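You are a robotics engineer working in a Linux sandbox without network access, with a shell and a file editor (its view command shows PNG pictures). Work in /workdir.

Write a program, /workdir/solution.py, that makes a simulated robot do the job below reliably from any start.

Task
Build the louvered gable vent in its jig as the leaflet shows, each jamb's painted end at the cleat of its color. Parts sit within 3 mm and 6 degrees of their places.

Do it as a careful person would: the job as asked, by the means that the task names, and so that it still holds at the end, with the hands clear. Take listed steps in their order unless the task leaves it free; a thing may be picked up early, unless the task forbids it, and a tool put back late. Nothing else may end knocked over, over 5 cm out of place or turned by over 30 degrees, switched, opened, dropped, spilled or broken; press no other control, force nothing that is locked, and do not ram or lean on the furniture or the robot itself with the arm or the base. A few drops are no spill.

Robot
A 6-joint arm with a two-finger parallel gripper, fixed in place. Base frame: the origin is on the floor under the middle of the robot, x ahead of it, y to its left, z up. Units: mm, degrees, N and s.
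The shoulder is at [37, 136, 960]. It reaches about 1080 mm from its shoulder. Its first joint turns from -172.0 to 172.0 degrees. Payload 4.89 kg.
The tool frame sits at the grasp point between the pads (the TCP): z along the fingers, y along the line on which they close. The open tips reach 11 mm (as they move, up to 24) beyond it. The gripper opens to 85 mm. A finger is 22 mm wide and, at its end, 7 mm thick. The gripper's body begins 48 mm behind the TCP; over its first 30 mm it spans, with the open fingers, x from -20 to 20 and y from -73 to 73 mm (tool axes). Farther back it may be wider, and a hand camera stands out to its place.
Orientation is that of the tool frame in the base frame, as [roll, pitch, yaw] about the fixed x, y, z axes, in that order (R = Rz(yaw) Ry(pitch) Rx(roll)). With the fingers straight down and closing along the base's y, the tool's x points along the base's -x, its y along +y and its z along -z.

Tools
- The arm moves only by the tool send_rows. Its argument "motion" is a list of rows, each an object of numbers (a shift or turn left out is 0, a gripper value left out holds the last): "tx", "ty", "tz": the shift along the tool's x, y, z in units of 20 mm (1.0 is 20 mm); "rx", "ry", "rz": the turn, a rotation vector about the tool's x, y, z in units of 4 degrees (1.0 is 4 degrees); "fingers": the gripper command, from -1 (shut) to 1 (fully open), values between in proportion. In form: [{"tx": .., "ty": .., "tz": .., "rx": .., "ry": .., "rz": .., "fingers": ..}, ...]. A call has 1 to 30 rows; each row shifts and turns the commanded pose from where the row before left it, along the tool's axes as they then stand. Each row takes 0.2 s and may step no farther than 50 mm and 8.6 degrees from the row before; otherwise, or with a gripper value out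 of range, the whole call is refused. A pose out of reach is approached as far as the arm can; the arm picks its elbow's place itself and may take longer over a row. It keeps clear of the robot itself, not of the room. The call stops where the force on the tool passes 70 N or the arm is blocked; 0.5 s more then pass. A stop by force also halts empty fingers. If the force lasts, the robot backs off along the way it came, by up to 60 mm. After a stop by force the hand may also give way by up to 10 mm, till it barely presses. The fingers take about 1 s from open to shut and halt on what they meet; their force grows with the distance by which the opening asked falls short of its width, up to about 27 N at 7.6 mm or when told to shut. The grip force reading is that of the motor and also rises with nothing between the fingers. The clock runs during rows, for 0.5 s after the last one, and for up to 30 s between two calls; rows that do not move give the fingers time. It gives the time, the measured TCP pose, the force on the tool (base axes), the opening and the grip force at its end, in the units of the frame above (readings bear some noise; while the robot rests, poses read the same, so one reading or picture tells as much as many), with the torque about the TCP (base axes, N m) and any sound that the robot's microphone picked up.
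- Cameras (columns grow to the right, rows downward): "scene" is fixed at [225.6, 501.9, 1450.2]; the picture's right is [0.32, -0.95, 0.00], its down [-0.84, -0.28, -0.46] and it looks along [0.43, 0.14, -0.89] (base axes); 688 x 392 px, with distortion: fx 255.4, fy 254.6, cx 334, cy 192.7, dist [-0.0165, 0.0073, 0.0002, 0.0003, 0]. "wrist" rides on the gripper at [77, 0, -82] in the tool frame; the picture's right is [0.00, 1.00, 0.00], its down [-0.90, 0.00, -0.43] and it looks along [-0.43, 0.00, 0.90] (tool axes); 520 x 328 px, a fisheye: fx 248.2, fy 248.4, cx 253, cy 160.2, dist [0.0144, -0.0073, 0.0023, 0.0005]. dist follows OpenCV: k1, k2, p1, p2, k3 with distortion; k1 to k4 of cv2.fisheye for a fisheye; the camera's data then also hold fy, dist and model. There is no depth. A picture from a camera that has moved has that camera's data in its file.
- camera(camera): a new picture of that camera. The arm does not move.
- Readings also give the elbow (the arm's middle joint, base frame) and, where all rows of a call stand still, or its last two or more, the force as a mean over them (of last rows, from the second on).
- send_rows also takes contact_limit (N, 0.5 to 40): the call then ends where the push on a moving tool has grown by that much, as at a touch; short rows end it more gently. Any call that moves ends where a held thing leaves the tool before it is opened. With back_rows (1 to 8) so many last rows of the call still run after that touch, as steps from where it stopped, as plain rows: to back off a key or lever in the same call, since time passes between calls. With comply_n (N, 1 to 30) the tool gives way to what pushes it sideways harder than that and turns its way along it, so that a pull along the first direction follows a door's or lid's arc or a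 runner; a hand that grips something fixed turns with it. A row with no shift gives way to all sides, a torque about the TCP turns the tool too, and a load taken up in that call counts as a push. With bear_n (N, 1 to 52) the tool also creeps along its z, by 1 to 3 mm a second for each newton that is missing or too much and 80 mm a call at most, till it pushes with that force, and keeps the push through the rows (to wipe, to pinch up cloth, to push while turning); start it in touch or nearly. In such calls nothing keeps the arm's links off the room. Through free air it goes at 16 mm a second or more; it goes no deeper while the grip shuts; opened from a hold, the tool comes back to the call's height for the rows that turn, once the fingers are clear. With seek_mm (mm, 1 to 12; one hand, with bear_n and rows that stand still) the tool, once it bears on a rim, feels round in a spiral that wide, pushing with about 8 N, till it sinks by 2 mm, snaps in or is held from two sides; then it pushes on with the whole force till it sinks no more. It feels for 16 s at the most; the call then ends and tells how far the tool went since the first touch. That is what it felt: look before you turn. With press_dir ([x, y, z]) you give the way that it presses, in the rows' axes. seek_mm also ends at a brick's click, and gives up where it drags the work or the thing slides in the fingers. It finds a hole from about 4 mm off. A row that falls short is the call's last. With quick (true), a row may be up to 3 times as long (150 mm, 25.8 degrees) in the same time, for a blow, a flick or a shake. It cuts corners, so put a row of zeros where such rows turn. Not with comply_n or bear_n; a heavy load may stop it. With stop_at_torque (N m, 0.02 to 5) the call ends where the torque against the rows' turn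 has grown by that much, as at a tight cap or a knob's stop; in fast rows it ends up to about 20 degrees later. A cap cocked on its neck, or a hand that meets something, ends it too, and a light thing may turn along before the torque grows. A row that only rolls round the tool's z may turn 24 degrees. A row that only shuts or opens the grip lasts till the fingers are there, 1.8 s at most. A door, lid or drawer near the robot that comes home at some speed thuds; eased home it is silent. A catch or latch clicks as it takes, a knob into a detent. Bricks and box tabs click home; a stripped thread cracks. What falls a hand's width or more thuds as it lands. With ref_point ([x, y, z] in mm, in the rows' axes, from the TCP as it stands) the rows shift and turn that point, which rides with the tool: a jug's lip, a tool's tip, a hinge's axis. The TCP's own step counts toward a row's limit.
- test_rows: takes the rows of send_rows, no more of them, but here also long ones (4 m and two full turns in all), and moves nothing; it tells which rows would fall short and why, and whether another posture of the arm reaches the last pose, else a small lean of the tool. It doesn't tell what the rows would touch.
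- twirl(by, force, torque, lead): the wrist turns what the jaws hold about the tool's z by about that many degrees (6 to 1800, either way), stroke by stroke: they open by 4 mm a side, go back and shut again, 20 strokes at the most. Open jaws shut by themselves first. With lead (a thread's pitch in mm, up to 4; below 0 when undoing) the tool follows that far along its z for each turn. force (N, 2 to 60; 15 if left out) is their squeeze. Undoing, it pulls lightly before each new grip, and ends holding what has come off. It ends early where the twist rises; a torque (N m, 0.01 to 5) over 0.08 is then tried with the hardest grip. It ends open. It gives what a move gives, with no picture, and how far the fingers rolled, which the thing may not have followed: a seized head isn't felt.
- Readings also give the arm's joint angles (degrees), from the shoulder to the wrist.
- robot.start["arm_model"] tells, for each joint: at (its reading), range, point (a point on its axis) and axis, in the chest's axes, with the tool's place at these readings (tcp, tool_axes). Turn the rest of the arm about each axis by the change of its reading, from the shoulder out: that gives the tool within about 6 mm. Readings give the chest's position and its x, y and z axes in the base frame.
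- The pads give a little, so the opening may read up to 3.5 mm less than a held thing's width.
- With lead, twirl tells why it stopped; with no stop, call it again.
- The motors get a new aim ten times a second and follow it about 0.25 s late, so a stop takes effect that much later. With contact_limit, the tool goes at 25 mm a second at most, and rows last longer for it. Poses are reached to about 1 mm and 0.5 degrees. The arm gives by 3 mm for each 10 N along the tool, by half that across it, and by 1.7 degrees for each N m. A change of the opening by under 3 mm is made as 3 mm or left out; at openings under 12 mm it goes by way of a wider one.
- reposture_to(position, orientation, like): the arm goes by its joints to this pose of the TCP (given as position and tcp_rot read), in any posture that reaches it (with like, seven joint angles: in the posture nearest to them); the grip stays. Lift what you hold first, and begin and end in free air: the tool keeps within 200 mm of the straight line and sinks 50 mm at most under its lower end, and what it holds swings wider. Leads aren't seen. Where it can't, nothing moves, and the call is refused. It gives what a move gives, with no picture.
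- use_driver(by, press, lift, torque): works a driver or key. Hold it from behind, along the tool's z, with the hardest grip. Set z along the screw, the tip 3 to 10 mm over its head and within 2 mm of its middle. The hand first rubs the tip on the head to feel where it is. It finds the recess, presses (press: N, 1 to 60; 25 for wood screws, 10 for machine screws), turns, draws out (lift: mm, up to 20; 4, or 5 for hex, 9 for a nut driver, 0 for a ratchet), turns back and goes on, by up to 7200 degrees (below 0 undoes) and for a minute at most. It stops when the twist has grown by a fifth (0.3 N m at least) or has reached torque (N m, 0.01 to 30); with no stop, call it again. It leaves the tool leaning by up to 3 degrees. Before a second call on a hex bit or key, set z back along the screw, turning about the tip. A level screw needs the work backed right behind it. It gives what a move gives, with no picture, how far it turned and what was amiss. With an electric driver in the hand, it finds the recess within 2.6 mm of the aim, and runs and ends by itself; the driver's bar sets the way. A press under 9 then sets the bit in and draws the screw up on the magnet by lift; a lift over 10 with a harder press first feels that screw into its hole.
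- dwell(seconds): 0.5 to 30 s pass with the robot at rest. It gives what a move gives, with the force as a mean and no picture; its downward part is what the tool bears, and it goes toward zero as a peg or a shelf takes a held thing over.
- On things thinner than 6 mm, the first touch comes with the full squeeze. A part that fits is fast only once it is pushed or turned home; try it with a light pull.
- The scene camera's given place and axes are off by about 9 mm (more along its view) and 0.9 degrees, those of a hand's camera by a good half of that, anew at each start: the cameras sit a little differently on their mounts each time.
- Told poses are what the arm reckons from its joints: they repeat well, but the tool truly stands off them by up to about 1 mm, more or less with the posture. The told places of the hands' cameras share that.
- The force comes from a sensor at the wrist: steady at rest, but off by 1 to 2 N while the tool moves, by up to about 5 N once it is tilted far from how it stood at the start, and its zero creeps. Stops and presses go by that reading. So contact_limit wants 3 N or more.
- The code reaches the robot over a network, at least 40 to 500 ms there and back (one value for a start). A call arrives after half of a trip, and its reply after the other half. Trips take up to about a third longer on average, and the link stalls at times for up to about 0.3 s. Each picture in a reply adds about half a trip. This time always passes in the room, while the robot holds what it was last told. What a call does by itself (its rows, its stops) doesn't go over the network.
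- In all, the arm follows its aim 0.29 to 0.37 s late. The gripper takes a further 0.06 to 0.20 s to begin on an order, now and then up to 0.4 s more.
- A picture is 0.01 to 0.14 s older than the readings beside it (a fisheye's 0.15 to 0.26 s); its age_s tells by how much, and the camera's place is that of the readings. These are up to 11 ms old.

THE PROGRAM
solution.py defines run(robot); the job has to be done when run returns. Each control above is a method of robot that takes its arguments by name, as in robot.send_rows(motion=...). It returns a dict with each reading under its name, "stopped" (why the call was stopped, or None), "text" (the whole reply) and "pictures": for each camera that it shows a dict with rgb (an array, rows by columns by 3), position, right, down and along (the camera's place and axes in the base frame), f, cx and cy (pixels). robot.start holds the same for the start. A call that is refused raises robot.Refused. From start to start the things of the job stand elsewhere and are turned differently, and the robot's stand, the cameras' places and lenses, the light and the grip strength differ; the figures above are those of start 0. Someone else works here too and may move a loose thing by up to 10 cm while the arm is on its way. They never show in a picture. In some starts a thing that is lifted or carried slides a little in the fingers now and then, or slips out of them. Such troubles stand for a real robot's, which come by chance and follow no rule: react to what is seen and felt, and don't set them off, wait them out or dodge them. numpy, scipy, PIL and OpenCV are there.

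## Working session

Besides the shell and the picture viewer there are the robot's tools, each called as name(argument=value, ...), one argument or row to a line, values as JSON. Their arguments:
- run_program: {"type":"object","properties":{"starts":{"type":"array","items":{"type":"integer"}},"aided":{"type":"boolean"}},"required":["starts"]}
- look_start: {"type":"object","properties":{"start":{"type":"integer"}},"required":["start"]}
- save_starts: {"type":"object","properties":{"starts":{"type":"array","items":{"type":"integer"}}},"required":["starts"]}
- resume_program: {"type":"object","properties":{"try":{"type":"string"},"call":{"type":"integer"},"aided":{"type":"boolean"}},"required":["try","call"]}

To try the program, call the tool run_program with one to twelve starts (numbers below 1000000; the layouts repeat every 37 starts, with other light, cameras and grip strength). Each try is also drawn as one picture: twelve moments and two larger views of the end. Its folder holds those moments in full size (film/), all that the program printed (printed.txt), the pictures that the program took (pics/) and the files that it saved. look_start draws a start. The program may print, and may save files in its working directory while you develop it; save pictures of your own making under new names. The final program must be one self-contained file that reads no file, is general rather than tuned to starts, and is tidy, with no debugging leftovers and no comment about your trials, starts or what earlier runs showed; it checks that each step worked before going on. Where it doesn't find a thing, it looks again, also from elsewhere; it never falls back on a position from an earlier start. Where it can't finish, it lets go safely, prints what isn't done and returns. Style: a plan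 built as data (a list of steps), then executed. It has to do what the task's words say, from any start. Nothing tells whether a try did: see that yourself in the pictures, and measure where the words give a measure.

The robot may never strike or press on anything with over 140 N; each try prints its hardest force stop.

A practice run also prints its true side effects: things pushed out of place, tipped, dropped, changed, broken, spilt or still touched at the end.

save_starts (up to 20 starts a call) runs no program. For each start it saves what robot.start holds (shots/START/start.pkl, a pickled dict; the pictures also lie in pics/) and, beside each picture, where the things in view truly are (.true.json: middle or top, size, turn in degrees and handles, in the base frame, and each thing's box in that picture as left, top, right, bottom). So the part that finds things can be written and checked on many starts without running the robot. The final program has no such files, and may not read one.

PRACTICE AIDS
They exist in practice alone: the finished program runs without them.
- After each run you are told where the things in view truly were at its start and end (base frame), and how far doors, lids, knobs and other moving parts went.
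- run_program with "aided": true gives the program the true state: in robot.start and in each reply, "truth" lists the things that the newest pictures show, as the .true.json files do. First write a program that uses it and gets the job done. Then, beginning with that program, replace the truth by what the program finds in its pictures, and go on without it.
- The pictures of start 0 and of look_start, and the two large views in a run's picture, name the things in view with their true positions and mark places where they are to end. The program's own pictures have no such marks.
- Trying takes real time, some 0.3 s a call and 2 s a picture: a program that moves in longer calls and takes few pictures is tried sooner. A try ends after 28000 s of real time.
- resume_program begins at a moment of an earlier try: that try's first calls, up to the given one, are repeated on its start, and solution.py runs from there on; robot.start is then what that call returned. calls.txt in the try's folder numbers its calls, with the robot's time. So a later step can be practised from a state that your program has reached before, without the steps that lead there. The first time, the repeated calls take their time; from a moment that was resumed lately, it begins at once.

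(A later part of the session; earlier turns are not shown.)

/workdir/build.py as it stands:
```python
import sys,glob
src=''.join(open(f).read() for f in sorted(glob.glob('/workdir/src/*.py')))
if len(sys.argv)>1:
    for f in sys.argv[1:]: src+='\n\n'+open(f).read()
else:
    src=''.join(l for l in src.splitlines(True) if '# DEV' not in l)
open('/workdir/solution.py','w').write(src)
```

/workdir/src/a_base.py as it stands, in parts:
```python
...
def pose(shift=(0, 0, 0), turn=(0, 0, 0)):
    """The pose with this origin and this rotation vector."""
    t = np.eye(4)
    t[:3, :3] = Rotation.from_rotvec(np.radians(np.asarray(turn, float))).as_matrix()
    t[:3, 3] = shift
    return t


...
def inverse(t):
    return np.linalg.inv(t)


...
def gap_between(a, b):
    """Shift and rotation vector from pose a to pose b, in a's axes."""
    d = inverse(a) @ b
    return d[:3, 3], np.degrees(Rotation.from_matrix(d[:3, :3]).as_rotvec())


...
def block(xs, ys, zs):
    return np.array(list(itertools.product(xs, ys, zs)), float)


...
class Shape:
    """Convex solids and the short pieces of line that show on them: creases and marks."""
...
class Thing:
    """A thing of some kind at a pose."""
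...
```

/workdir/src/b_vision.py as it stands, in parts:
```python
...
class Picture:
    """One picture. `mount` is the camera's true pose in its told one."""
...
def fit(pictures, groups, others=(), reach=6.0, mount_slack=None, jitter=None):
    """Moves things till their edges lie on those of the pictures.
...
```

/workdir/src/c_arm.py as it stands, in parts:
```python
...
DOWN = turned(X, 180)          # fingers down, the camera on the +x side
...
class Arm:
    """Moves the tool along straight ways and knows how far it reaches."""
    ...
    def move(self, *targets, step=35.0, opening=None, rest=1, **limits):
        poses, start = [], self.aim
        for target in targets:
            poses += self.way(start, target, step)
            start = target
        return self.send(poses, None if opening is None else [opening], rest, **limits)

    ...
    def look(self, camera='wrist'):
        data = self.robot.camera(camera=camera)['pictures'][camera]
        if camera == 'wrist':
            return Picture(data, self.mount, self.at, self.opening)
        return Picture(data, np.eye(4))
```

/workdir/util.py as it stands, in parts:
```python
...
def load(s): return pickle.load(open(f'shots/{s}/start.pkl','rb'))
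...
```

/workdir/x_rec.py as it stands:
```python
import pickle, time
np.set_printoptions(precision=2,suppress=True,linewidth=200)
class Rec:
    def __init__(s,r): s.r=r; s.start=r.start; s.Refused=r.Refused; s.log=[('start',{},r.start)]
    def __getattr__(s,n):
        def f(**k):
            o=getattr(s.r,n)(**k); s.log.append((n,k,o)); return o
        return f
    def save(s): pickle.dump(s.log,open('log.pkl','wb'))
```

```bash
cd /workdir; cat $(ls -d runs/* | tail -1)/printed.txt
```

```text
moved [-0.14 -0.79  1.1  -0.2   0.1  -0.1 ] [41.1, 35.4, 0.0, 79.6, 114.8, 90.1, -99.1] [0.0, -0.3, 0.6] [0.05, 0.0, 0.0] 6.6
dwell [-0.08 -0.72  1.1  -0.2   0.   -0.1 ] [41.0, 35.3, 0.0, 79.7, 114.9, 90.1, -99.0] [0.2, -0.2, 0.4] [0.02, 0.02, 0.01] 7.9
dwell [-0.08 -0.72  1.1  -0.2   0.   -0.1 ] [41.0, 35.3, 0.0, 79.7, 114.9, 90.1, -99.0] [0.0, -0.3, 0.4] [0.04, 0.01, 0.0] 9.2
dwell [-0.08 -0.72  1.1  -0.2   0.   -0.1 ] [41.0, 35.3, 0.0, 79.7, 114.9, 90.1, -99.0] [0.1, -0.5, 0.3] [0.08, 0.0, 0.01] 10.5
dwell [-0.08 -0.72  1.1  -0.2   0.   -0.1 ] [41.0, 35.3, 0.0, 79.7, 114.9, 90.1, -99.0] [-0.1, -0.4, 0.2] [0.05, -0.02, 0.01] 11.8
cam [ 77.55  -0.03 -81.7  -19.96 -19.99  88.36]
zero [-0.08 -0.72  1.1  -0.2   0.   -0.1 ] [41.0, 35.3, 0.0, 79.7, 114.9, 90.1, -99.0] [0.1, -0.4, 0.5] [0.06, 0.01, 0.01] 13.3
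zero [-0.08 -0.72  1.1  -0.2   0.   -0.1 ] [41.0, 35.3, 0.0, 79.7, 114.9, 90.1, -99.0] [0.1, -0.4, 0.5] [0.05, 0.01, 0.0] 14.5
rz 0.1 [-0.08 -0.72  1.1  -0.2   0.   -0.1 ] [41.0, 35.3, 0.0, 79.7, 114.9, 90.1, -99.0] [0.1, -0.6, 0.5] [0.09, 0.01, 0.0] 15.6
rz 0.2 [-0.08 -0.72  1.1  -0.2   0.   -0.1 ] [41.0, 35.3, 0.0, 79.7, 114.9, 90.1, -99.0] [0.1, -0.2, 0.4] [0.03, 0.0, 0.0] 16.7
rz 0.3 [-0.08 -0.72  1.1  -0.2  -0.    0.4 ] [41.0, 35.3, 0.0, 79.7, 114.9, 90.1, -98.5] [0.0, 0.0, 0.3] [0.0, 0.0, -0.01] 17.9
rz 0.4 [-0.08 -0.72  1.1  -0.2  -0.    0.4 ] [41.0, 35.3, 0.0, 79.7, 114.9, 90.1, -98.5] [0.3, 0.0, 0.4] [0.0, 0.04, 0.0] 19.0
rz 0.5 [-0.08 -0.72  1.1  -0.2  -0.    0.4 ] [41.0, 35.3, 0.0, 79.7, 114.9, 90.1, -98.5] [0.0, -0.4, 0.3] [0.05, 0.0, 0.01] 20.1
rz 0.6 [-0.08 -0.72  1.1  -0.2  -0.    0.4 ] [41.0, 35.3, 0.0, 79.7, 114.9, 90.1, -98.5] [0.1, -0.3, 0.3] [0.04, 0.0, -0.01] 21.2
rz 0.5 [-0.08 -0.72  1.1  -0.2  -0.    0.4 ] [41.0, 35.3, 0.0, 79.7, 114.9, 90.1, -98.5] [0.3, -0.2, 0.3] [0.04, 0.03, -0.01] 22.4
rz 0.4 [-0.08 -0.72  1.1  -0.2  -0.    0.4 ] [41.0, 35.3, 0.0, 79.7, 114.9, 90.1, -98.5] [-0.1, -0.4, 0.4] [0.05, -0.01, 0.0] 23.5
rz 0.3 [-0.08 -0.72  1.1  -0.2  -0.    0.4 ] [41.0, 35.3, 0.0, 79.7, 114.9, 90.1, -98.5] [-0.1, -0.4, 0.0] [0.04, -0.02, 0.0] 24.6
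rz 0.2 [-0.08 -0.72  1.1  -0.2  -0.    0.4 ] [41.0, 35.3, 0.0, 79.7, 114.9, 90.1, -98.5] [-0.2, -0.1, 0.2] [0.02, -0.03, 0.0] 25.8
rz 0.1 [-0.08 -0.72  1.1  -0.2  -0.    0.4 ] [41.0, 35.3, 0.0, 79.7, 114.9, 90.1, -98.5] [0.0, 0.1, 0.4] [-0.02, -0.01, 0.01] 26.9
rz 0 [-0.08 -0.72  1.1  -0.2   0.   -0.1 ] [41.0, 35.3, 0.0, 79.7, 114.9, 90.1, -99.1] [-0.1, -0.7, 0.4] [0.09, -0.03, 0.0] 28.0
cam [ 77.63  -0.1  -81.8  -19.96 -19.99  88.36]
ry 0.2 [-0.08 -0.72  1.   -0.2   0.   -0.1 ] [41.0, 35.3, 0.0, 79.7, 114.9, 90.1, -99.0] [-0.5, -0.5, 0.3] [0.05, -0.08, 0.0] 29.6
ry 0.4 [-0.08 -0.72  1.1  -0.2   0.   -0.1 ] [41.0, 35.3, 0.0, 79.7, 114.9, 90.1, -99.0] [0.0, -0.2, 0.3] [0.01, -0.02, 0.0] 30.7
ry 0.6 [-0.3  -0.66  1.    0.    0.7  -0.1 ] [41.3, 35.3, 0.0, 79.8, 115.2, 90.7, -98.8] [0.0, -0.6, 0.3] [0.06, -0.01, 0.02] 31.9
ry 0.4 [-0.22 -0.73  1.    0.    0.7  -0.1 ] [41.3, 35.3, 0.0, 79.8, 115.2, 90.7, -98.8] [0.0, -0.8, 0.1] [0.09, -0.01, 0.02] 33.0
ry 0.2 [-0.   -0.78  1.   -0.1   0.   -0.1 ] [41.0, 35.3, 0.0, 79.7, 114.9, 90.0, -99.0] [-0.1, -0.5, -0.1] [0.05, -0.01, 0.01] 34.2
ry 0 [-0.08 -0.72  1.   -0.1   0.   -0.1 ] [41.0, 35.3, 0.0, 79.7, 114.9, 90.1, -99.0] [0.0, -0.2, 0.1] [0.02, 0.0, 0.01] 35.4
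x 0.3 [-0.08 -0.72  1.   -0.1   0.   -0.1 ] [41.0, 35.3, 0.0, 79.7, 114.9, 90.1, -99.0] [0.0, -0.4, 0.1] [0.05, 0.0, 0.01] 36.5
x 0.6 [ 0.52 -0.31  1.   -0.2   0.   -0.1 ] [41.0, 35.3, 0.0, 79.8, 114.9, 90.1, -99.1] [-0.5, -0.4, 0.3] [0.05, -0.06, 0.0] 37.6
x 0.9 [ 0.32 -0.4   1.1  -0.2   0.   -0.1 ] [41.0, 35.3, 0.0, 79.8, 114.9, 90.1, -99.1] [-0.2, -0.2, 0.3] [0.02, -0.02, 0.01] 38.7
x 1.2 [ 0.32 -0.4   1.   -0.2   0.   -0.1 ] [41.0, 35.3, 0.0, 79.8, 114.9, 90.1, -99.1] [-0.1, -0.2, 0.0] [0.03, -0.01, 0.0] 39.9
x 0.9 [ 0.32 -0.4   1.   -0.2   0.   -0.1 ] [41.0, 35.3, 0.0, 79.8, 114.9, 90.1, -99.1] [0.0, -0.4, 0.1] [0.05, 0.0, 0.01] 41.0
x 0.6 [ 0.32 -0.4   1.   -0.2   0.   -0.1 ] [41.0, 35.3, 0.0, 79.8, 114.9, 90.1, -99.1] [-0.8, -0.4, 0.3] [0.05, -0.12, 0.0] 42.2
x 0.3 [ 0.32 -0.4   1.   -0.2   0.   -0.1 ] [41.0, 35.3, 0.0, 79.8, 114.9, 90.1, -99.1] [-0.2, 0.2, 0.3] [-0.03, -0.02, 0.0] 43.3
x 0 [ 0.32 -0.4   1.   -0.2   0.   -0.1 ] [41.0, 35.3, 0.0, 79.8, 114.9, 90.1, -99.1] [-0.1, -0.3, 0.2] [0.05, -0.03, 0.01] 44.4
cam [ 77.82   0.13 -81.6  -19.94 -20.02  88.35]
z 5 [-0.43 -0.82  6.7  -0.2   0.   -0.1 ] [41.1, 35.7, 0.0, 80.0, 115.5, 90.1, -99.0] [-0.4, -0.3, 0.6] [0.04, -0.06, 0.01] 46.3
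z 10 [-0.27 -0.95 11.6  -0.2   0.   -0.1 ] [41.1, 35.9, 0.0, 80.3, 116.1, 90.1, -99.0] [-0.3, -0.4, 0.5] [0.06, -0.03, 0.02] 47.9
z 15 [-0.2  -1.01 16.3  -0.2   0.   -0.1 ] [41.1, 36.2, 0.0, 80.6, 116.7, 90.1, -99.0] [0.0, -0.2, 0.4] [0.02, 0.0, 0.01] 49.4
z 20 [-0.27 -0.95 21.7  -0.1   0.   -0.1 ] [41.1, 36.6, 0.0, 80.9, 117.3, 90.1, -99.0] [0.0, -0.6, 0.5] [0.08, 0.0, 0.02] 51.0
z 25 [-0.41 -0.96 26.4  -0.1   0.   -0.1 ] [41.1, 36.9, 0.0, 81.1, 117.9, 90.1, -99.0] [0.0, -0.6, 0.3] [0.07, 0.02, 0.04] 52.6
z 30 [-0.26 -1.09 32.1  -0.2   0.   -0.1 ] [41.0, 37.3, 0.0, 81.4, 118.5, 90.1, -99.0] [0.1, 0.0, 0.7] [0.01, 0.02, 0.01] 54.1
40 39.9 0.0 56.2
20 19.9 0.0 58.0
14 14.1 0.2 59.5
10 10.1 0.1 61.1
30 30.0 0.0 62.8
```

```bash
cd /workdir; cat > x_t.py <<'E'
def run(robot):
    robot=Rec(robot); arm=Arm(robot)
    t=pose((300,760,850),Z*-40)@DOWN
    arm.move(pose((0,0,80))@t,t,rest=2)
    out=[]
    def show(n):
        p=arm.look(); out.append((n,t,arm.at,p.data))
    show(np.zeros(6))
    seq=[(0,0,0,0,0,a) for a in (.1,.2,.3,.4,.5,.3,.1,0)]+[(0,a,0,0,0,0) for a in (.25,.5,.75,1,1.25,.75,.25,0)]+[(0,0,0,0,a,0) for a in (.2,.4,.6,.2,0)]
    for s in seq:
        arm.move(t@pose(s[:3],s[3:]),rest=1); show(np.array(s))
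    pickle.dump(out,open('o.pkl','wb'))
E
python3 build.py x_rec.py x_t.py
```

```text
(no output)
```

run_program(
  starts=[0],
  aided=true,
)

```text
start 0: the program ran to its end; ended at 44 s after 44 calls; force stops 0; side effects: none; picture: runs/009_start0/film.png
truly, at the start (base frame, mm): red tipped jamb middle [371.0, 702.0, 773.0], turned -40.0 degrees; blue tipped jamb middle [603.0, 451.0, 773.0], turned 136.0 degrees; louver slat middle [677.0, 279.0, 772.0], turned -49.0 degrees; louver slat middle [711.0, 309.0, 772.0], turned -49.0 degrees; louver slat middle [746.0, 340.0, 772.0], turned -49.0 degrees; louver slat middle [780.0, 370.0, 772.0], turned -49.0 degrees; thick frame rail middle [815.0, 400.0, 771.0], turned -49.0 degrees; thick frame rail middle [866.0, 542.0, 765.0], turned -35.0 degrees; face frame middle [235.0, 776.0, 747.0], turned -131.0 degrees; slat stand middle [763.0, 355.0, 751.0], turned -49.0 degrees
truly, at the end (base frame, mm): red tipped jamb middle [371.0, 702.0, 773.0], turned -40.0 degrees; blue tipped jamb middle [603.0, 451.0, 773.0], turned 136.0 degrees; louver slat middle [677.0, 279.0, 772.0], turned -49.0 degrees; louver slat middle [711.0, 309.0, 772.0], turned -49.0 degrees; louver slat middle [746.0, 340.0, 772.0], turned -49.0 degrees; louver slat middle [780.0, 370.0, 772.0], turned -49.0 degrees; thick frame rail middle [815.0, 400.0, 771.0], turned -49.0 degrees; thick frame rail middle [866.0, 542.0, 765.0], turned -35.0 degrees; face frame middle [235.0, 776.0, 747.0], turned -131.0 degrees; leaflet middle [633.0, 802.0, 873.0], turned -45.0 degrees
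```

```bash
cd /workdir; cat > t3.py <<'E'
from dev import *
O=pickle.load(open(sorted(glob.glob('runs/*/o.pkl'))[-1],'rb'))
K,mount,_=pickle.load(open('t1.pkl','rb'))
t=O[0][1]; first=None
for n,_,at,d in O:
    p=Picture(d,mount,at,85); p.told=Picture(O[0][3],mount).told
    T=[Thing(k,a.copy()) for k,a in K if k in('frame','red jamb','jig')]
    ref=Thing('slat',O[0][2].copy()); ref.shape=Shape([],plain=[block((0,1),(0,1),(-500,-499))])
    for i in range(2): fit([p],[([ref]+T,[3,3,3,1,1,1])],reach=3)
    e=inverse(ref.at)@O[0][2]
    if first is None: first=e
    print(n,'read',np.r_[gap_between(O[0][2],at)],'seen',np.r_[gap_between(first,e)])
E
python3 t3.py
```

```text
[0. 0. 0. 0. 0. 0.] read [ 0.  0.  0. -0.  0.  0.] seen [ 0.  0.  0. -0. -0. -0.]
[0.  0.  0.  0.  0.  0.1] read [-0.06 -0.08 -0.1  -0.    0.    0.  ] seen [ 0.02 -0.23  0.06 -0.06 -0.02 -0.  ]
[0.  0.  0.  0.  0.  0.2] read [-0.   0.  -0.1 -0.   0.   0. ] seen [-0.01 -0.07 -0.03 -0.02  0.01  0.  ]
[0.  0.  0.  0.  0.  0.3] read [-0.   0.  -0.1 -0.   0.   0. ] seen [ 0.04 -0.29  0.1  -0.08 -0.03  0.  ]
[0.  0.  0.  0.  0.  0.4] read [-0.   0.  -0.1 -0.   0.   0. ] seen [ 0.03 -0.32  0.08 -0.09 -0.02  0.  ]
[0.  0.  0.  0.  0.  0.5] read [-0.   0.  -0.1  0.  -0.   0.5] seen [-0.02  0.14 -0.12  0.05  0.01  0.51]
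[0.  0.  0.  0.  0.  0.3] read [-0.   0.  -0.1 -0.   0.   0. ] seen [-0.01 -0.18  0.05 -0.06 -0.01 -0.01]
[0.  0.  0.  0.  0.  0.1] read [-0.   0.  -0.1 -0.   0.   0. ] seen [ 0.   -0.04 -0.01 -0.02 -0.    0.  ]
[0 0 0 0 0 0] read [-0.   0.  -0.1 -0.   0.   0. ] seen [ 0.03 -0.24  0.08 -0.07 -0.02  0.01]
[0.   0.25 0.   0.   0.   0.  ] read [-0.   0.  -0.1 -0.   0.   0. ] seen [-0.   -0.01 -0.01 -0.01  0.    0.  ]
[0.  0.5 0.  0.  0.  0. ] read [-0.   0.  -0.1 -0.   0.   0. ] seen [ 0.   -0.15  0.04 -0.05 -0.01 -0.01]
[0.   0.75 0.   0.   0.   0.  ] read [-0.   0.  -0.1 -0.   0.   0. ] seen [-0.01 -0.06 -0.01 -0.03  0.01  0.  ]
[0 1 0 0 0 0] read [-0.   0.  -0.1 -0.   0.   0. ] seen [-0.01  0.04 -0.04  0.    0.01  0.01]
[0.   1.25 0.   0.   0.   0.  ] read [-0.47  0.53  0.   -0.    0.    0.  ] seen [-0.57  0.76 -0.03 -0.05  0.03 -0.03]
[0.   0.75 0.   0.   0.   0.  ] read [-0.06 -0.08  0.1  -0.    0.    0.  ] seen [ 0.05 -0.22  0.13 -0.08 -0.04  0.  ]
[0.   0.25 0.   0.   0.   0.  ] read [-0.06 -0.08  0.1  -0.    0.    0.  ] seen [-0.01  0.02 -0.01 -0.01  0.    0.  ]
[0 0 0 0 0 0] read [-0.06 -0.08  0.1  -0.    0.    0.  ] seen [-0.01 -0.07  0.05 -0.04 -0.01  0.  ]
[0.  0.  0.  0.  0.2 0. ] read [-0.06 -0.08  0.1  -0.    0.    0.  ] seen [-0.01 -0.11  0.02 -0.04 -0.01 -0.  ]
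[0.  0.  0.  0.  0.4 0. ] read [-0.28 -0.02  0.1   0.2   0.7  -0.  ] seen [-0.1  -0.39  0.13  0.03  0.65  0.01]
[0.  0.  0.  0.  0.6 0. ] read [-0.28 -0.02  0.1   0.2   0.7  -0.  ] seen [-0.12 -0.33  0.05  0.05  0.66  0.  ]
[0.  0.  0.  0.  0.2 0. ] read [-0.28 -0.02  0.1   0.2   0.7  -0.  ] seen [-0.07 -0.44  0.18  0.01  0.62  0.01]
[0 0 0 0 0 0] read [-0.06 -0.08  0.1  -0.    0.    0.  ] seen [ 0.01 -0.08 -0.05 -0.04 -0.    0.03]
```

```bash
cd /workdir && ls && cat src/a_base.py
```

```text
ba.py
build.py
dev.py
jigs.json
jigs.py
pics
reach.py
reach2.py
runs
shots
solution.py
src
start0
t1.pkl
t1.py
t2.py
t3.py
util.py
v
x_rec.py
x_survey.py
x_t.py
"""Builds the louvered gable vent in its jig.

Every part has an edge model that is fitted to pictures of the wrist camera, on the bench, in the
hand and in the jig. Lengths are in mm, angles in degrees, poses are 4 x 4 matrices.
"""
import itertools

import cv2
import numpy as np
from scipy.spatial import ConvexHull
from scipy.spatial.transform import Rotation

X, Y, Z = np.eye(3)


class Trouble(Exception):
    """A step did not go as planned."""


# ---------------------------------------------------------------- poses

def pose(shift=(0, 0, 0), turn=(0, 0, 0)):
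    """The pose with this origin and this rotation vector."""
    t = np.eye(4)
    t[:3, :3] = Rotation.from_rotvec(np.radians(np.asarray(turn, float))).as_matrix()
    t[:3, 3] = shift
    return t


def turned(axis, angle):
    return pose(turn=axis * angle)


def inverse(t):
    return np.linalg.inv(t)


def carry(t, points):
    return np.asarray(points, float) @ t[:3, :3].T + t[:3, 3]


def gap_between(a, b):
    """Shift and rotation vector from pose a to pose b, in a's axes."""
    d = inverse(a) @ b
    return d[:3, 3], np.degrees(Rotation.from_matrix(d[:3, :3]).as_rotvec())


def blend(a, b, share):
    shift, turn = gap_between(a, b)
    return a @ pose(shift * share, turn * share)


def heading(t):
    return np.degrees(np.arctan2(t[1, 0], t[0, 0]))


def norm(v):
    return np.linalg.norm(v, axis=-1)


def unit(v):
    return v / np.maximum(norm(v), 1e-9)[..., None]


def wrapped(angle, period=360.0):
    return (angle + period / 2) % period - period / 2


def sin(angle):
    return np.sin(np.radians(angle))


def cos(angle):
    return np.cos(np.radians(angle))


def tan(angle):
    return np.tan(np.radians(angle))


# ---------------------------------------------------------------- shapes

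def block(xs, ys, zs):
    return np.array(list(itertools.product(xs, ys, zs)), float)


def chamfered(xs, ys, zs, chamfer):
    inset = np.array([chamfer, -chamfer])
    return np.vstack([block(xs, ys, (zs[0], zs[1] - chamfer)),
                      block(np.sort(xs) + inset, np.sort(ys) + inset, zs[1:])])


def ring(centre, radius, sides=8):
    angles = np.arange(sides + 1) * 360 / sides
    points = np.asarray(centre) + radius * np.stack([cos(angles), sin(angles), 0 * angles], 1)
    return list(zip(points[:-1], points[1:]))


def faces_of(solid):
    """The planes (outward normal, offset) that bound a convex solid."""
    planes = ConvexHull(solid).equations
    return planes[np.unique(planes.round(3) + 0.0, axis=0, return_index=True)[1]]


class Shape:
    """Convex solids and the short pieces of line that show on them: creases and marks."""

    PIECE = 12.0

    def __init__(self, solids, marks=(), plain=()):
        self.corners = np.vstack(list(solids) + list(plain))
        self.radius = norm(self.corners).max()
        hulls = [faces_of(s) for s in list(solids) + list(plain)]
        most = max(len(h) for h in hulls)
        self.planes = np.array([h[np.arange(most) % len(h)] for h in hulls])
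        pieces = [p for mark in marks for p in self.split(*mark)]
        for solid, hull in zip(solids, hulls):
            on = np.abs(solid @ hull[:, :3].T + hull[:, 3]) < 1e-4
            for i, j in itertools.combinations(range(len(hull)), 2):
                ends = solid[on[:, i] & on[:, j]]
                if len(ends) >= 2:
                    pieces += [p for p in self.split(ends[0], ends[-1]) if self.is_crease(*p)]
        self.pieces = np.array(pieces).reshape(-1, 2, 3)

    def split(self, a, b):
        points = np.linspace(a, b, int(np.ceil(norm(np.subtract(b, a)) / self.PIECE)) + 1)
        return list(zip(points[:-1], points[1:]))

    def holds(self, points, margin=0.0):
        depth = np.einsum('nk,spk->nsp', points, self.planes[..., :3]) + self.planes[..., 3]
        return (depth < margin).all(2).any(1)

    def is_crease(self, a, b):
        u, v = np.linalg.svd((b - a)[None])[2][1:]
        angles = np.arange(24)[:, None] * 15 + 7
        inside = self.holds((a + b) / 2 + 0.2 * (cos(angles) * u + sin(angles) * v))
        return 0 < inside.sum() < 24 and (inside == np.roll(inside, 12)).any()

    def hides(self, eye, points):
        """Which points (in the shape's axes) it hides from the eye."""
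        rays = points - eye
        height = self.planes[..., :3] @ eye + self.planes[..., 3] + 0.02
        rate = np.einsum('nk,spk->nsp', rays, self.planes[..., :3])
        rate[np.abs(rate) < 1e-9] = 1e-9
        cut = -height / rate
        enter = np.where(rate < 0, cut, 0).max(2)
        leave = np.where(rate > 0, cut, 1).min(2)
        return ((leave - enter) * norm(rays)[:, None] > 0.3).any(1)


# Parts: x along the length, y across, z up, the origin in the middle.
JAMB_SIZE = np.array([220.0, 18.0, 56.0])
RAIL_SIZE = np.array([201.0, 14.6, 50.0])
SLAT_SIZE = np.array([201.0, 8.0, 52.0])
FRAME_SIZE = np.array([248.4, 234.4, 14.6])
FRAME_BARS = (38.2, 32.8)      # widths of the drilled bars and of the plain ones
JAMB_X = 101.0                 # a jamb's middle from the jig's
RAIL_Y, RAIL_GROOVE = 92.3, 16.1
MOUTHS_Y, MOUTH = (-36.0, 0.0, 36.0, 72.0), 11.8
LOUVER = 35.0                  # the slats' lean from upright, away from the painted ends
GROOVE_FLOOR = 6.0
DOWEL_Y, DOWEL_OUT = 60.0, 4.5
JIG_BOARD, STAND_BOARD = 12.0, 6.0


def bar_shape(size):
    return Shape([block(*[(-s / 2, s / 2) for s in size])])


def jamb_shape(side):
    """A jamb with its painted end at -x and its grooves towards side * y."""
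    end, half, top = JAMB_SIZE / 2
    floor = GROOVE_FLOOR - top
    run = (top - floor) * tan(LOUVER)
    walls = [(x, x) for x in (-end, -RAIL_Y - RAIL_GROOVE / 2, -RAIL_Y + RAIL_GROOVE / 2)]
    walls += [(y + s * MOUTH / 2 - run, y + s * MOUTH / 2) for y in MOUTHS_Y for s in (-1, 1)]
    walls += [(x, x) for x in (RAIL_Y - RAIL_GROOVE / 2, RAIL_Y + RAIL_GROOVE / 2, end)]
    front = (0, side * half)
    teeth = [np.vstack([block((a[0], b[0]), front, [floor]), block((a[1], b[1]), front, [top])])
             for a, b in zip(walls[::2], walls[1::2])]
    body = [block((-end, end), (0, -side * half), (-top, top)), block((-end, end), front, (-top, floor))]
    paint, back = walls[1][0], -side * half
    marks = [((paint, 0, top), (paint, back, top)), ((paint, back, top), (paint, back, -top))]
    dowels = [block((-2.6, 2.6), (-2.6, 2.6), (0, 10)) + (s * DOWEL_Y, -side * DOWEL_OUT, top) for s in (-1, 1)]
    return Shape(body + teeth, marks, dowels)


def frame_shape():
    x, y, z = FRAME_SIZE / 2
    inner_x, inner_y = x - FRAME_BARS[0], y - FRAME_BARS[1]
    bars = [block((s * inner_x, s * x), (-y, y), (-z, z)) for s in (-1, 1)]
    bars += [block((-inner_x, inner_x), (s * inner_y, s * y), (-z, z)) for s in (-1, 1)]
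    holes = block((-1, 1), (-1, 1), [1]) * (JAMB_X + DOWEL_OUT, DOWEL_Y, z)
    return Shape(bars, [piece for hole in holes for piece in ring(hole, 3.6)])


def jig_shape():
    """The jig: x from the red cleat to the blue one, y away from them, the origin on its board."""
    solids = [block((-129, 129), (-129, 129), (-JIG_BOARD, 0)), chamfered((-91.4, 91.4), (-110.6, 110.6), (0, 6), 1.8)]
    marks = []
    for sx, sy in itertools.product((-1, 1), repeat=2):
        solids += [chamfered((sx * 110.7, sx * 128.7), (sy * 70.4, sy * 128.8), (0, 16), 3),
                   chamfered((sx * 70, sx * 114), (sy * 110.8, sy * 128.8), (0, 16), 3)]
        marks += ring((sx * 119, sy * 95.6, 17), 3.2)
    return Shape(solids, marks)


def finger_reach(opening):
    """How far the finger tips stand out beyond the TCP."""
    return 24 - 57 * (1 - np.sqrt(1 - ((opening / 2 - 5) / 59) ** 2))


def hand_shape(opening):
    """The fingers and their links, somewhat larger than life, in the tool's axes."""
    half, tip = opening / 2, finger_reach(opening)
    solids = []
    for s in (-1, 1):
        solids += [np.vstack([block((-12, 12), (s * (half - 1), s * (half + 9)), [tip + 1.5]),
                              block((-12, 12), (s * (half - 1), s * (half + 16)), [tip - 14, tip - 45])]),
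                   np.vstack([block((-21, 21), (s * (half - 1), s * (half + 28)), [tip - 39]),
                              block((-21, 21), (0, s * 78), [-85])])]
    return Shape([], plain=solids)


SHAPES = {'red jamb': jamb_shape(-1), 'blue jamb': jamb_shape(1), 'rail': bar_shape(RAIL_SIZE),
          'slat': bar_shape(SLAT_SIZE), 'frame': frame_shape(), 'jig': jig_shape()}


class Thing:
    """A thing of some kind at a pose."""

    def __init__(self, kind, at):
        self.kind, self.at, self.shape = kind, at, SHAPES[kind]
```

```bash
cd /workdir && cat src/b_vision.py src/c_arm.py
```

```text
# ---------------------------------------------------------------- pictures

class Picture:
    """One picture. `mount` is the camera's true pose in its told one."""

    def __init__(self, data, mount, tool=None, opening=None):
        self.data, self.mount, self.tool = data, mount, tool
        self.rgb = cv2.GaussianBlur(data['rgb'].astype(np.float32), (0, 0), 0.6)
        self.fisheye = data.get('model') == 'fisheye'
        self.told = pose(data['position'])
        self.told[:3, :3] = Rotation.from_matrix(np.stack([data[k] for k in ('right', 'down', 'along')], 1)).as_matrix()
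        self.hand = None if tool is None else hand_shape(opening)

    @property
    def camera(self):
        return self.told @ self.mount

    @property
    def eye(self):
        return self.camera[:3, 3]

    def lens(self, points):
        """Pixels of points given in the camera's axes."""
        x, y, z = np.moveaxis(points, -1, 0)
        k = self.data['dist']
        if self.fisheye:
            r = np.hypot(x, y) + 1e-9
            t = np.arctan2(r, z)
            scale = t * (1 + t * t * (k[0] + t * t * (k[1] + t * t * (k[2] + t * t * k[3])))) / r
            u, v = x * scale, y * scale
        else:
            a, b = (np.clip(c / np.maximum(z, 1e-3), -3, 3) for c in (x, y))
            r2 = a * a + b * b
            scale = 1 + r2 * (k[0] + r2 * (k[1] + r2 * k[4]))
            u = a * scale + 2 * k[2] * a * b + k[3] * (r2 + 2 * a * a)
            v = b * scale + 2 * k[3] * a * b + k[2] * (r2 + 2 * b * b)
        return np.stack([self.data['cx'] + self.data['f'] * u, self.data['cy'] + self.data['fy'] * v], -1)

    def pixels(self, points):
        return self.lens(carry(inverse(self.camera), points))

    def shows(self, pixels, border=4):
        rows, columns = self.rgb.shape[:2]
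        u, v = np.moveaxis(pixels, -1, 0)
        inside = (u > border) & (u < columns - 1 - border) & (v > border) & (v < rows - 1 - border)
        if self.fisheye:
            inside &= np.hypot(u - self.data['cx'], v - self.data['cy']) < 1.04 * self.data['f'] - border
        return inside

    def sample(self, pixels, image=None):
        flat = pixels.reshape(-1, pixels.shape[-2], 2).astype(np.float32)
        out = cv2.remap(self.rgb if image is None else image, flat[..., 0], flat[..., 1], cv2.INTER_LINEAR,
                        borderMode=cv2.BORDER_REPLICATE)
        return out.reshape(pixels.shape[:-1] + out.shape[2:])

    def visible(self, points, things):
        """Which points lie in the picture and are hidden neither by the hand nor by the things."""
        seen = self.shows(self.pixels(points))
        screens = [(t.shape, t.at) for t in things] + ([(self.hand, self.tool)] if self.hand else [])
        for shape, at in screens:
            if seen.any():
                back = inverse(at)
                seen[seen] = ~shape.hides(carry(back, self.eye), carry(back, points[seen]))
        return seen


class Edges:
    """The visible pieces of a thing in a picture, and the colour steps found across each of them."""

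    STEP = 0.5

    def __init__(self, picture, thing, others, reach):
        self.picture, self.thing = picture, thing
        pieces = thing.shape.pieces
        along = np.linspace(0.12, 0.88, 8)[:, None]
        points = carry(thing.at, pieces[:, :1] + along * (pieces[:, 1:] - pieces[:, :1]))
        screens = [thing] + [t for t in others if t is not thing]
        seen = picture.visible(points[:, [0, -1]].reshape(-1, 3), screens).reshape(-1, 2).all(1)
        pixels = picture.pixels(points)
        seen &= norm(pixels[:, -1] - pixels[:, 0]) > 1.0
        pixels, self.index = pixels[seen], np.flatnonzero(seen)
        self.middle = pieces[seen].mean(1)
        self.count = len(pixels)
        if not self.count:
            return
        chord = pixels[:, -1] - pixels[:, 0]
        self.normal = unit(chord)[:, ::-1] * (1, -1)
        self.origin = picture.pixels(carry(thing.at, self.middle))
        across = np.arange(-reach - 1, reach + 1.01, self.STEP)
        spots = pixels[:, :, None] + across[:, None] * self.normal[:, None, None]
        profile = picture.sample(spots).mean(1)
        slope = norm(profile[:, 2:] - profile[:, :-2]) / (norm(profile[:, 1:-1]) + 60)
        left, peak, right = slope[:, :-2], slope[:, 1:-1], slope[:, 2:]
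        self.strength = np.where((peak > left) & (peak >= right) & picture.shows(spots[:, 4, 2:-2], 1), peak, 0)
        bend = np.minimum(left - 2 * peak + right, -1e-9)
        self.offset = across[2:-2] + self.STEP * np.clip((left - right) / (2 * bend), -0.5, 0.5)
        self.weight = np.minimum(norm(chord) / 8, 1) * np.where(self.crowded(chord), 0.15, 1)

    def crowded(self, chord):
        """Which pieces have a parallel neighbour too near to be told from it."""
        apart = self.origin[None] - self.origin[:, None]
        across = np.abs(np.einsum('ijk,ik->ij', apart, self.normal))
        along = np.abs(np.einsum('ijk,ik->ij', apart, unit(chord)))
        parallel = np.abs(self.normal @ self.normal.T) > 0.95
        return (parallel & (across > 0.2) & (across < 2.5) & (along < 0.6 * norm(chord)[:, None])).any(1)

    def match(self, spread):
        """For each piece: how far off the likeliest step lies (pixels), and its strength."""
        now = ((self.picture.pixels(carry(self.thing.at, self.middle)) - self.origin) * self.normal).sum(1)
        off = self.offset - now[:, None]
        best = (self.strength * np.exp(-0.5 * (off / spread) ** 2)).argmax(1)
        rows = np.arange(self.count)
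        return off[rows, best], self.strength[rows, best]

    def slopes(self):
        """How the pieces move across the picture with the thing's pose and with the camera's."""
        to_camera = inverse(self.picture.camera) @ self.thing.at
        points = carry(to_camera, self.middle)
        lens = self.picture.lens
        rate = np.stack([((lens(points + 0.05 * e) - lens(points - 0.05 * e)) * self.normal).sum(1) * 10
                         for e in np.eye(3)], 1)
        own = rate @ to_camera[:3, :3]
        return (np.hstack([own, np.radians(np.cross(self.middle, own))]),
                -np.hstack([rate, np.radians(np.cross(points, rate))]))


def fit(pictures, groups, others=(), reach=6.0, mount_slack=None, jitter=None):
    """Moves things till their edges lie on those of the pictures.

    A group is (things, slack): they move as one, and slack holds the likely error of the first
    one's pose along and about its own axes. A thing may be in several groups. With mount_slack the
    camera's mount is fitted too, with jitter a small error of each picture's pose.
    Returns the share of each thing's visible edges that was found, and their number.
    """
    things = list(dict.fromkeys(t for members, _ in groups for t in members))
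    slacks = [slack for _, slack in groups]
    slacks += [mount_slack] * (mount_slack is not None) + [jitter] * (len(pictures) if jitter is not None else 0)
    stiffness = 1 / np.maximum(np.concatenate(slacks), 1e-4) ** 2
    moved = np.zeros(len(stiffness))
    told = [p.told for p in pictures]
    screens = list(dict.fromkeys([*things, *others]))
    for window, spreads in ((reach, reach * np.array([0.7, 0.5, 0.35, 0.25])), (3.0, (1.2, 1.0, 0.8, 0.8))):
        edges = [e for e in (Edges(p, t, screens, window) for p in pictures for t in things) if e.count]
        for spread in spreads:
            normal, pull = np.diag(stiffness), -stiffness * moved
            for e in edges:
                off, strength = e.match(spread)
                weight = e.weight * strength ** 2 / (strength ** 2 + 0.04 ** 2) / (1 + (off / (0.5 * spread)) ** 2)
                of_thing, of_camera = e.slopes()
                rows = np.zeros((e.count, len(moved)))
                for k, (members, _) in enumerate(groups):
                    if e.thing in members:
                        local = inverse(members[0].at) @ e.thing.at
                        push = of_thing[:, :3] @ local[:3, :3].T
                        twist = of_thing[:, 3:] @ local[:3, :3].T + np.radians(np.cross(local[:3, 3], push))
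                        rows[:, 6 * k:6 * k + 6] = np.hstack([push, twist])
                k = 6 * len(groups)
                if mount_slack is not None:
                    rows[:, k:k + 6] = of_camera
                    k += 6
                if jitter is not None:
                    k += 6 * pictures.index(e.picture)
                    rows[:, k:k + 6] = of_camera
                weighted = rows.T * weight / (0.5 * spread) ** 2
                normal += weighted @ rows
                pull += weighted @ off
            step = np.linalg.solve(normal, pull)
            moved += step
            steps = iter(pose(s[:3], s[3:]) for s in step.reshape(-1, 6))
            for members, _ in groups:
                change = members[0].at @ next(steps) @ inverse(members[0].at)
                for thing in members:
                    thing.at = change @ thing.at
            if mount_slack is not None:
                pictures[0].mount[:] = pictures[0].mount @ next(steps)
            for picture, change in zip(pictures, steps):
                picture.told = picture.told @ change
    found = {t: [0.0, 0.0] for t in things}
    for e in edges:
        off, strength = e.match(0.8)
        found[e.thing][0] += (e.weight * (np.abs(off) < 0.9) * np.minimum(strength / 0.04, 1)).sum()
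        found[e.thing][1] += e.weight.sum()
    fit.edges = edges; fit.moved = moved; fit.cov = np.linalg.inv(normal); fit.told = [p.told for p in pictures]  # DEV
    for picture, was in zip(pictures, told):
        picture.told = was
    return {t: (hit / max(total, 1e-9), total) for t, (hit, total) in found.items()}


# ---------------------------------------------------------------- the arm

DOWN = turned(X, 180)          # fingers down, the camera on the +x side
FULL_OPENING = 85.0
ROLL_LIMIT = 172.0


def tool_pose(reading):
    t = pose(reading['position'])
    t[:3, :3] = Rotation.from_euler('xyz', reading['tcp_rot'], degrees=True).as_matrix()
    return t


class Arm:
    """Moves the tool along straight ways and knows how far it reaches."""

    def __init__(self, robot):
        self.robot, self.reading = robot, robot.start
        self.command = self.at
        self.lag = np.eye(4)       # the command in the axes of the pose that it brings about
        self.mount = np.eye(4)
        model = robot.start['arm_model']
        point, axis = np.array(model['point']) + robot.start['chest position'], np.array(model['axis'])
        tcp = np.add(model['tcp'], robot.start['chest position'])
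        flat = point - np.outer(point @ axis[1], axis[1])
        self.hub = np.array([*point[0, :2], point[1, 2]])
        self.span = norm(flat[3] - flat[1]) + norm(flat[4] - flat[3])
        self.aside = (point[5] - point[0]) @ axis[1]
        self.crank = abs((point[6] - point[5]) @ axis[5])
        self.hand_length = (tcp - point[5]) @ axis[6]

    @property
    def at(self):
        return tool_pose(self.reading)

    @property
    def aim(self):
        return self.command @ inverse(self.lag)

    @property
    def opening(self):
        return self.reading['finger_gap']

    def posture(self, tool):
        """Reach to spare (mm) and the last joint's angle at this pose of the tool."""
        x, z = tool[:3, 0], tool[:3, 2]
        wrist = tool[:3, 3] - self.hand_length * z - self.hub
        swing = np.arctan2(wrist[1], wrist[0]) - np.arcsin(min(1, self.aside / norm(wrist[:2])))
        across = np.array([-np.sin(swing), np.cos(swing), 0])
        crank = unit(np.cross(z, across))
        spare = self.span - norm(wrist - self.aside * across - self.crank * crank)
        return spare, np.degrees(np.arctan2(np.cross(x, crank) @ z, -x @ crank))

    def reaches(self, tool, spare=6.0):
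        left, roll = self.posture(tool)
        return left >= spare and abs(roll) <= ROLL_LIMIT

    def drawn_in(self, tool, spare=10.0):
        """The pose, shifted towards the robot till it is within reach."""
        tool = tool.copy()
        while self.posture(tool)[0] < spare:
            tool[:2, 3] -= 4 * unit(tool[:2, 3] - self.hub[:2])
        return tool

    def way(self, start, end, step):
        """Poses from start to end, with the last joint turning within its range."""
        roll = self.posture(start)[1], self.posture(end)[1]
        tilt = np.cross(start[:3, 2], end[:3, 2])
        tilt = unit(tilt) * np.degrees(np.arctan2(norm(tilt), start[:3, 2] @ end[:3, 2]))
        shift = end[:3, 3] - start[:3, 3]
        turn = norm(gap_between(start, end)[1]) if abs(roll[1] - roll[0]) < 90 else abs(roll[1] - roll[0]) + 60
        count = int(max(np.ceil(norm(shift) / step), np.ceil(turn / min(6.0, step / 2)), 1))
        poses = []
        for share in np.arange(1, count + 1) / count:
            t = pose(turn=tilt * share) @ start
            t[:3, 3] = start[:3, 3] + shift * share
            poses.append(t @ turned(Z, wrapped(roll[0] + (roll[1] - roll[0]) * share - self.posture(t)[1])))
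        return poses

    def send(self, poses, openings=None, rest=0, **limits):
        """Runs through the poses, a row each. Returns why it was stopped, or None."""
        commands = [p @ self.lag for p in list(poses) + [poses[-1]] * rest]
        for first in range(0, len(commands), 30):
            rows = []
            for i, command in enumerate(commands[first:first + 30], first):
                shift, turn = gap_between(self.command, command)
                row = dict(zip(('tx', 'ty', 'tz', 'rx', 'ry', 'rz'), map(float, [*shift / 20, *turn / 4])))
                if openings is not None:
                    opening = openings[min(i, len(openings) - 1)]
                    row['fingers'] = float(np.clip(2 * opening / FULL_OPENING - 1, -1, 1))
                rows.append(row)
                self.command = command
            self.reading = self.robot.send_rows(motion=rows, **limits)
            if self.reading['stopped']:
                self.command, self.lag = self.at, np.eye(4)
                return self.reading['stopped']
        return None

    def move(self, *targets, step=35.0, opening=None, rest=1, **limits):
        poses, start = [], self.aim
        for target in targets:
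            poses += self.way(start, target, step)
            start = target
        return self.send(poses, None if opening is None else [opening], rest, **limits)

    def trim(self, target):
        """Takes out what the arm misses the target by. For free air only."""
        for _ in range(4):
            shift, turn = gap_between(self.at, target)
            if norm(shift) < 0.3 and norm(turn) < 0.13:
                return
            self.lag = inverse(self.at) @ self.command
            self.move(target, step=8)

    def grip(self, opening):
        self.send([self.aim], [opening], rest=1)

    def look(self, camera='wrist'):
        data = self.robot.camera(camera=camera)['pictures'][camera]
        if camera == 'wrist':
            return Picture(data, self.mount, self.at, self.opening)
        return Picture(data, np.eye(4))
```

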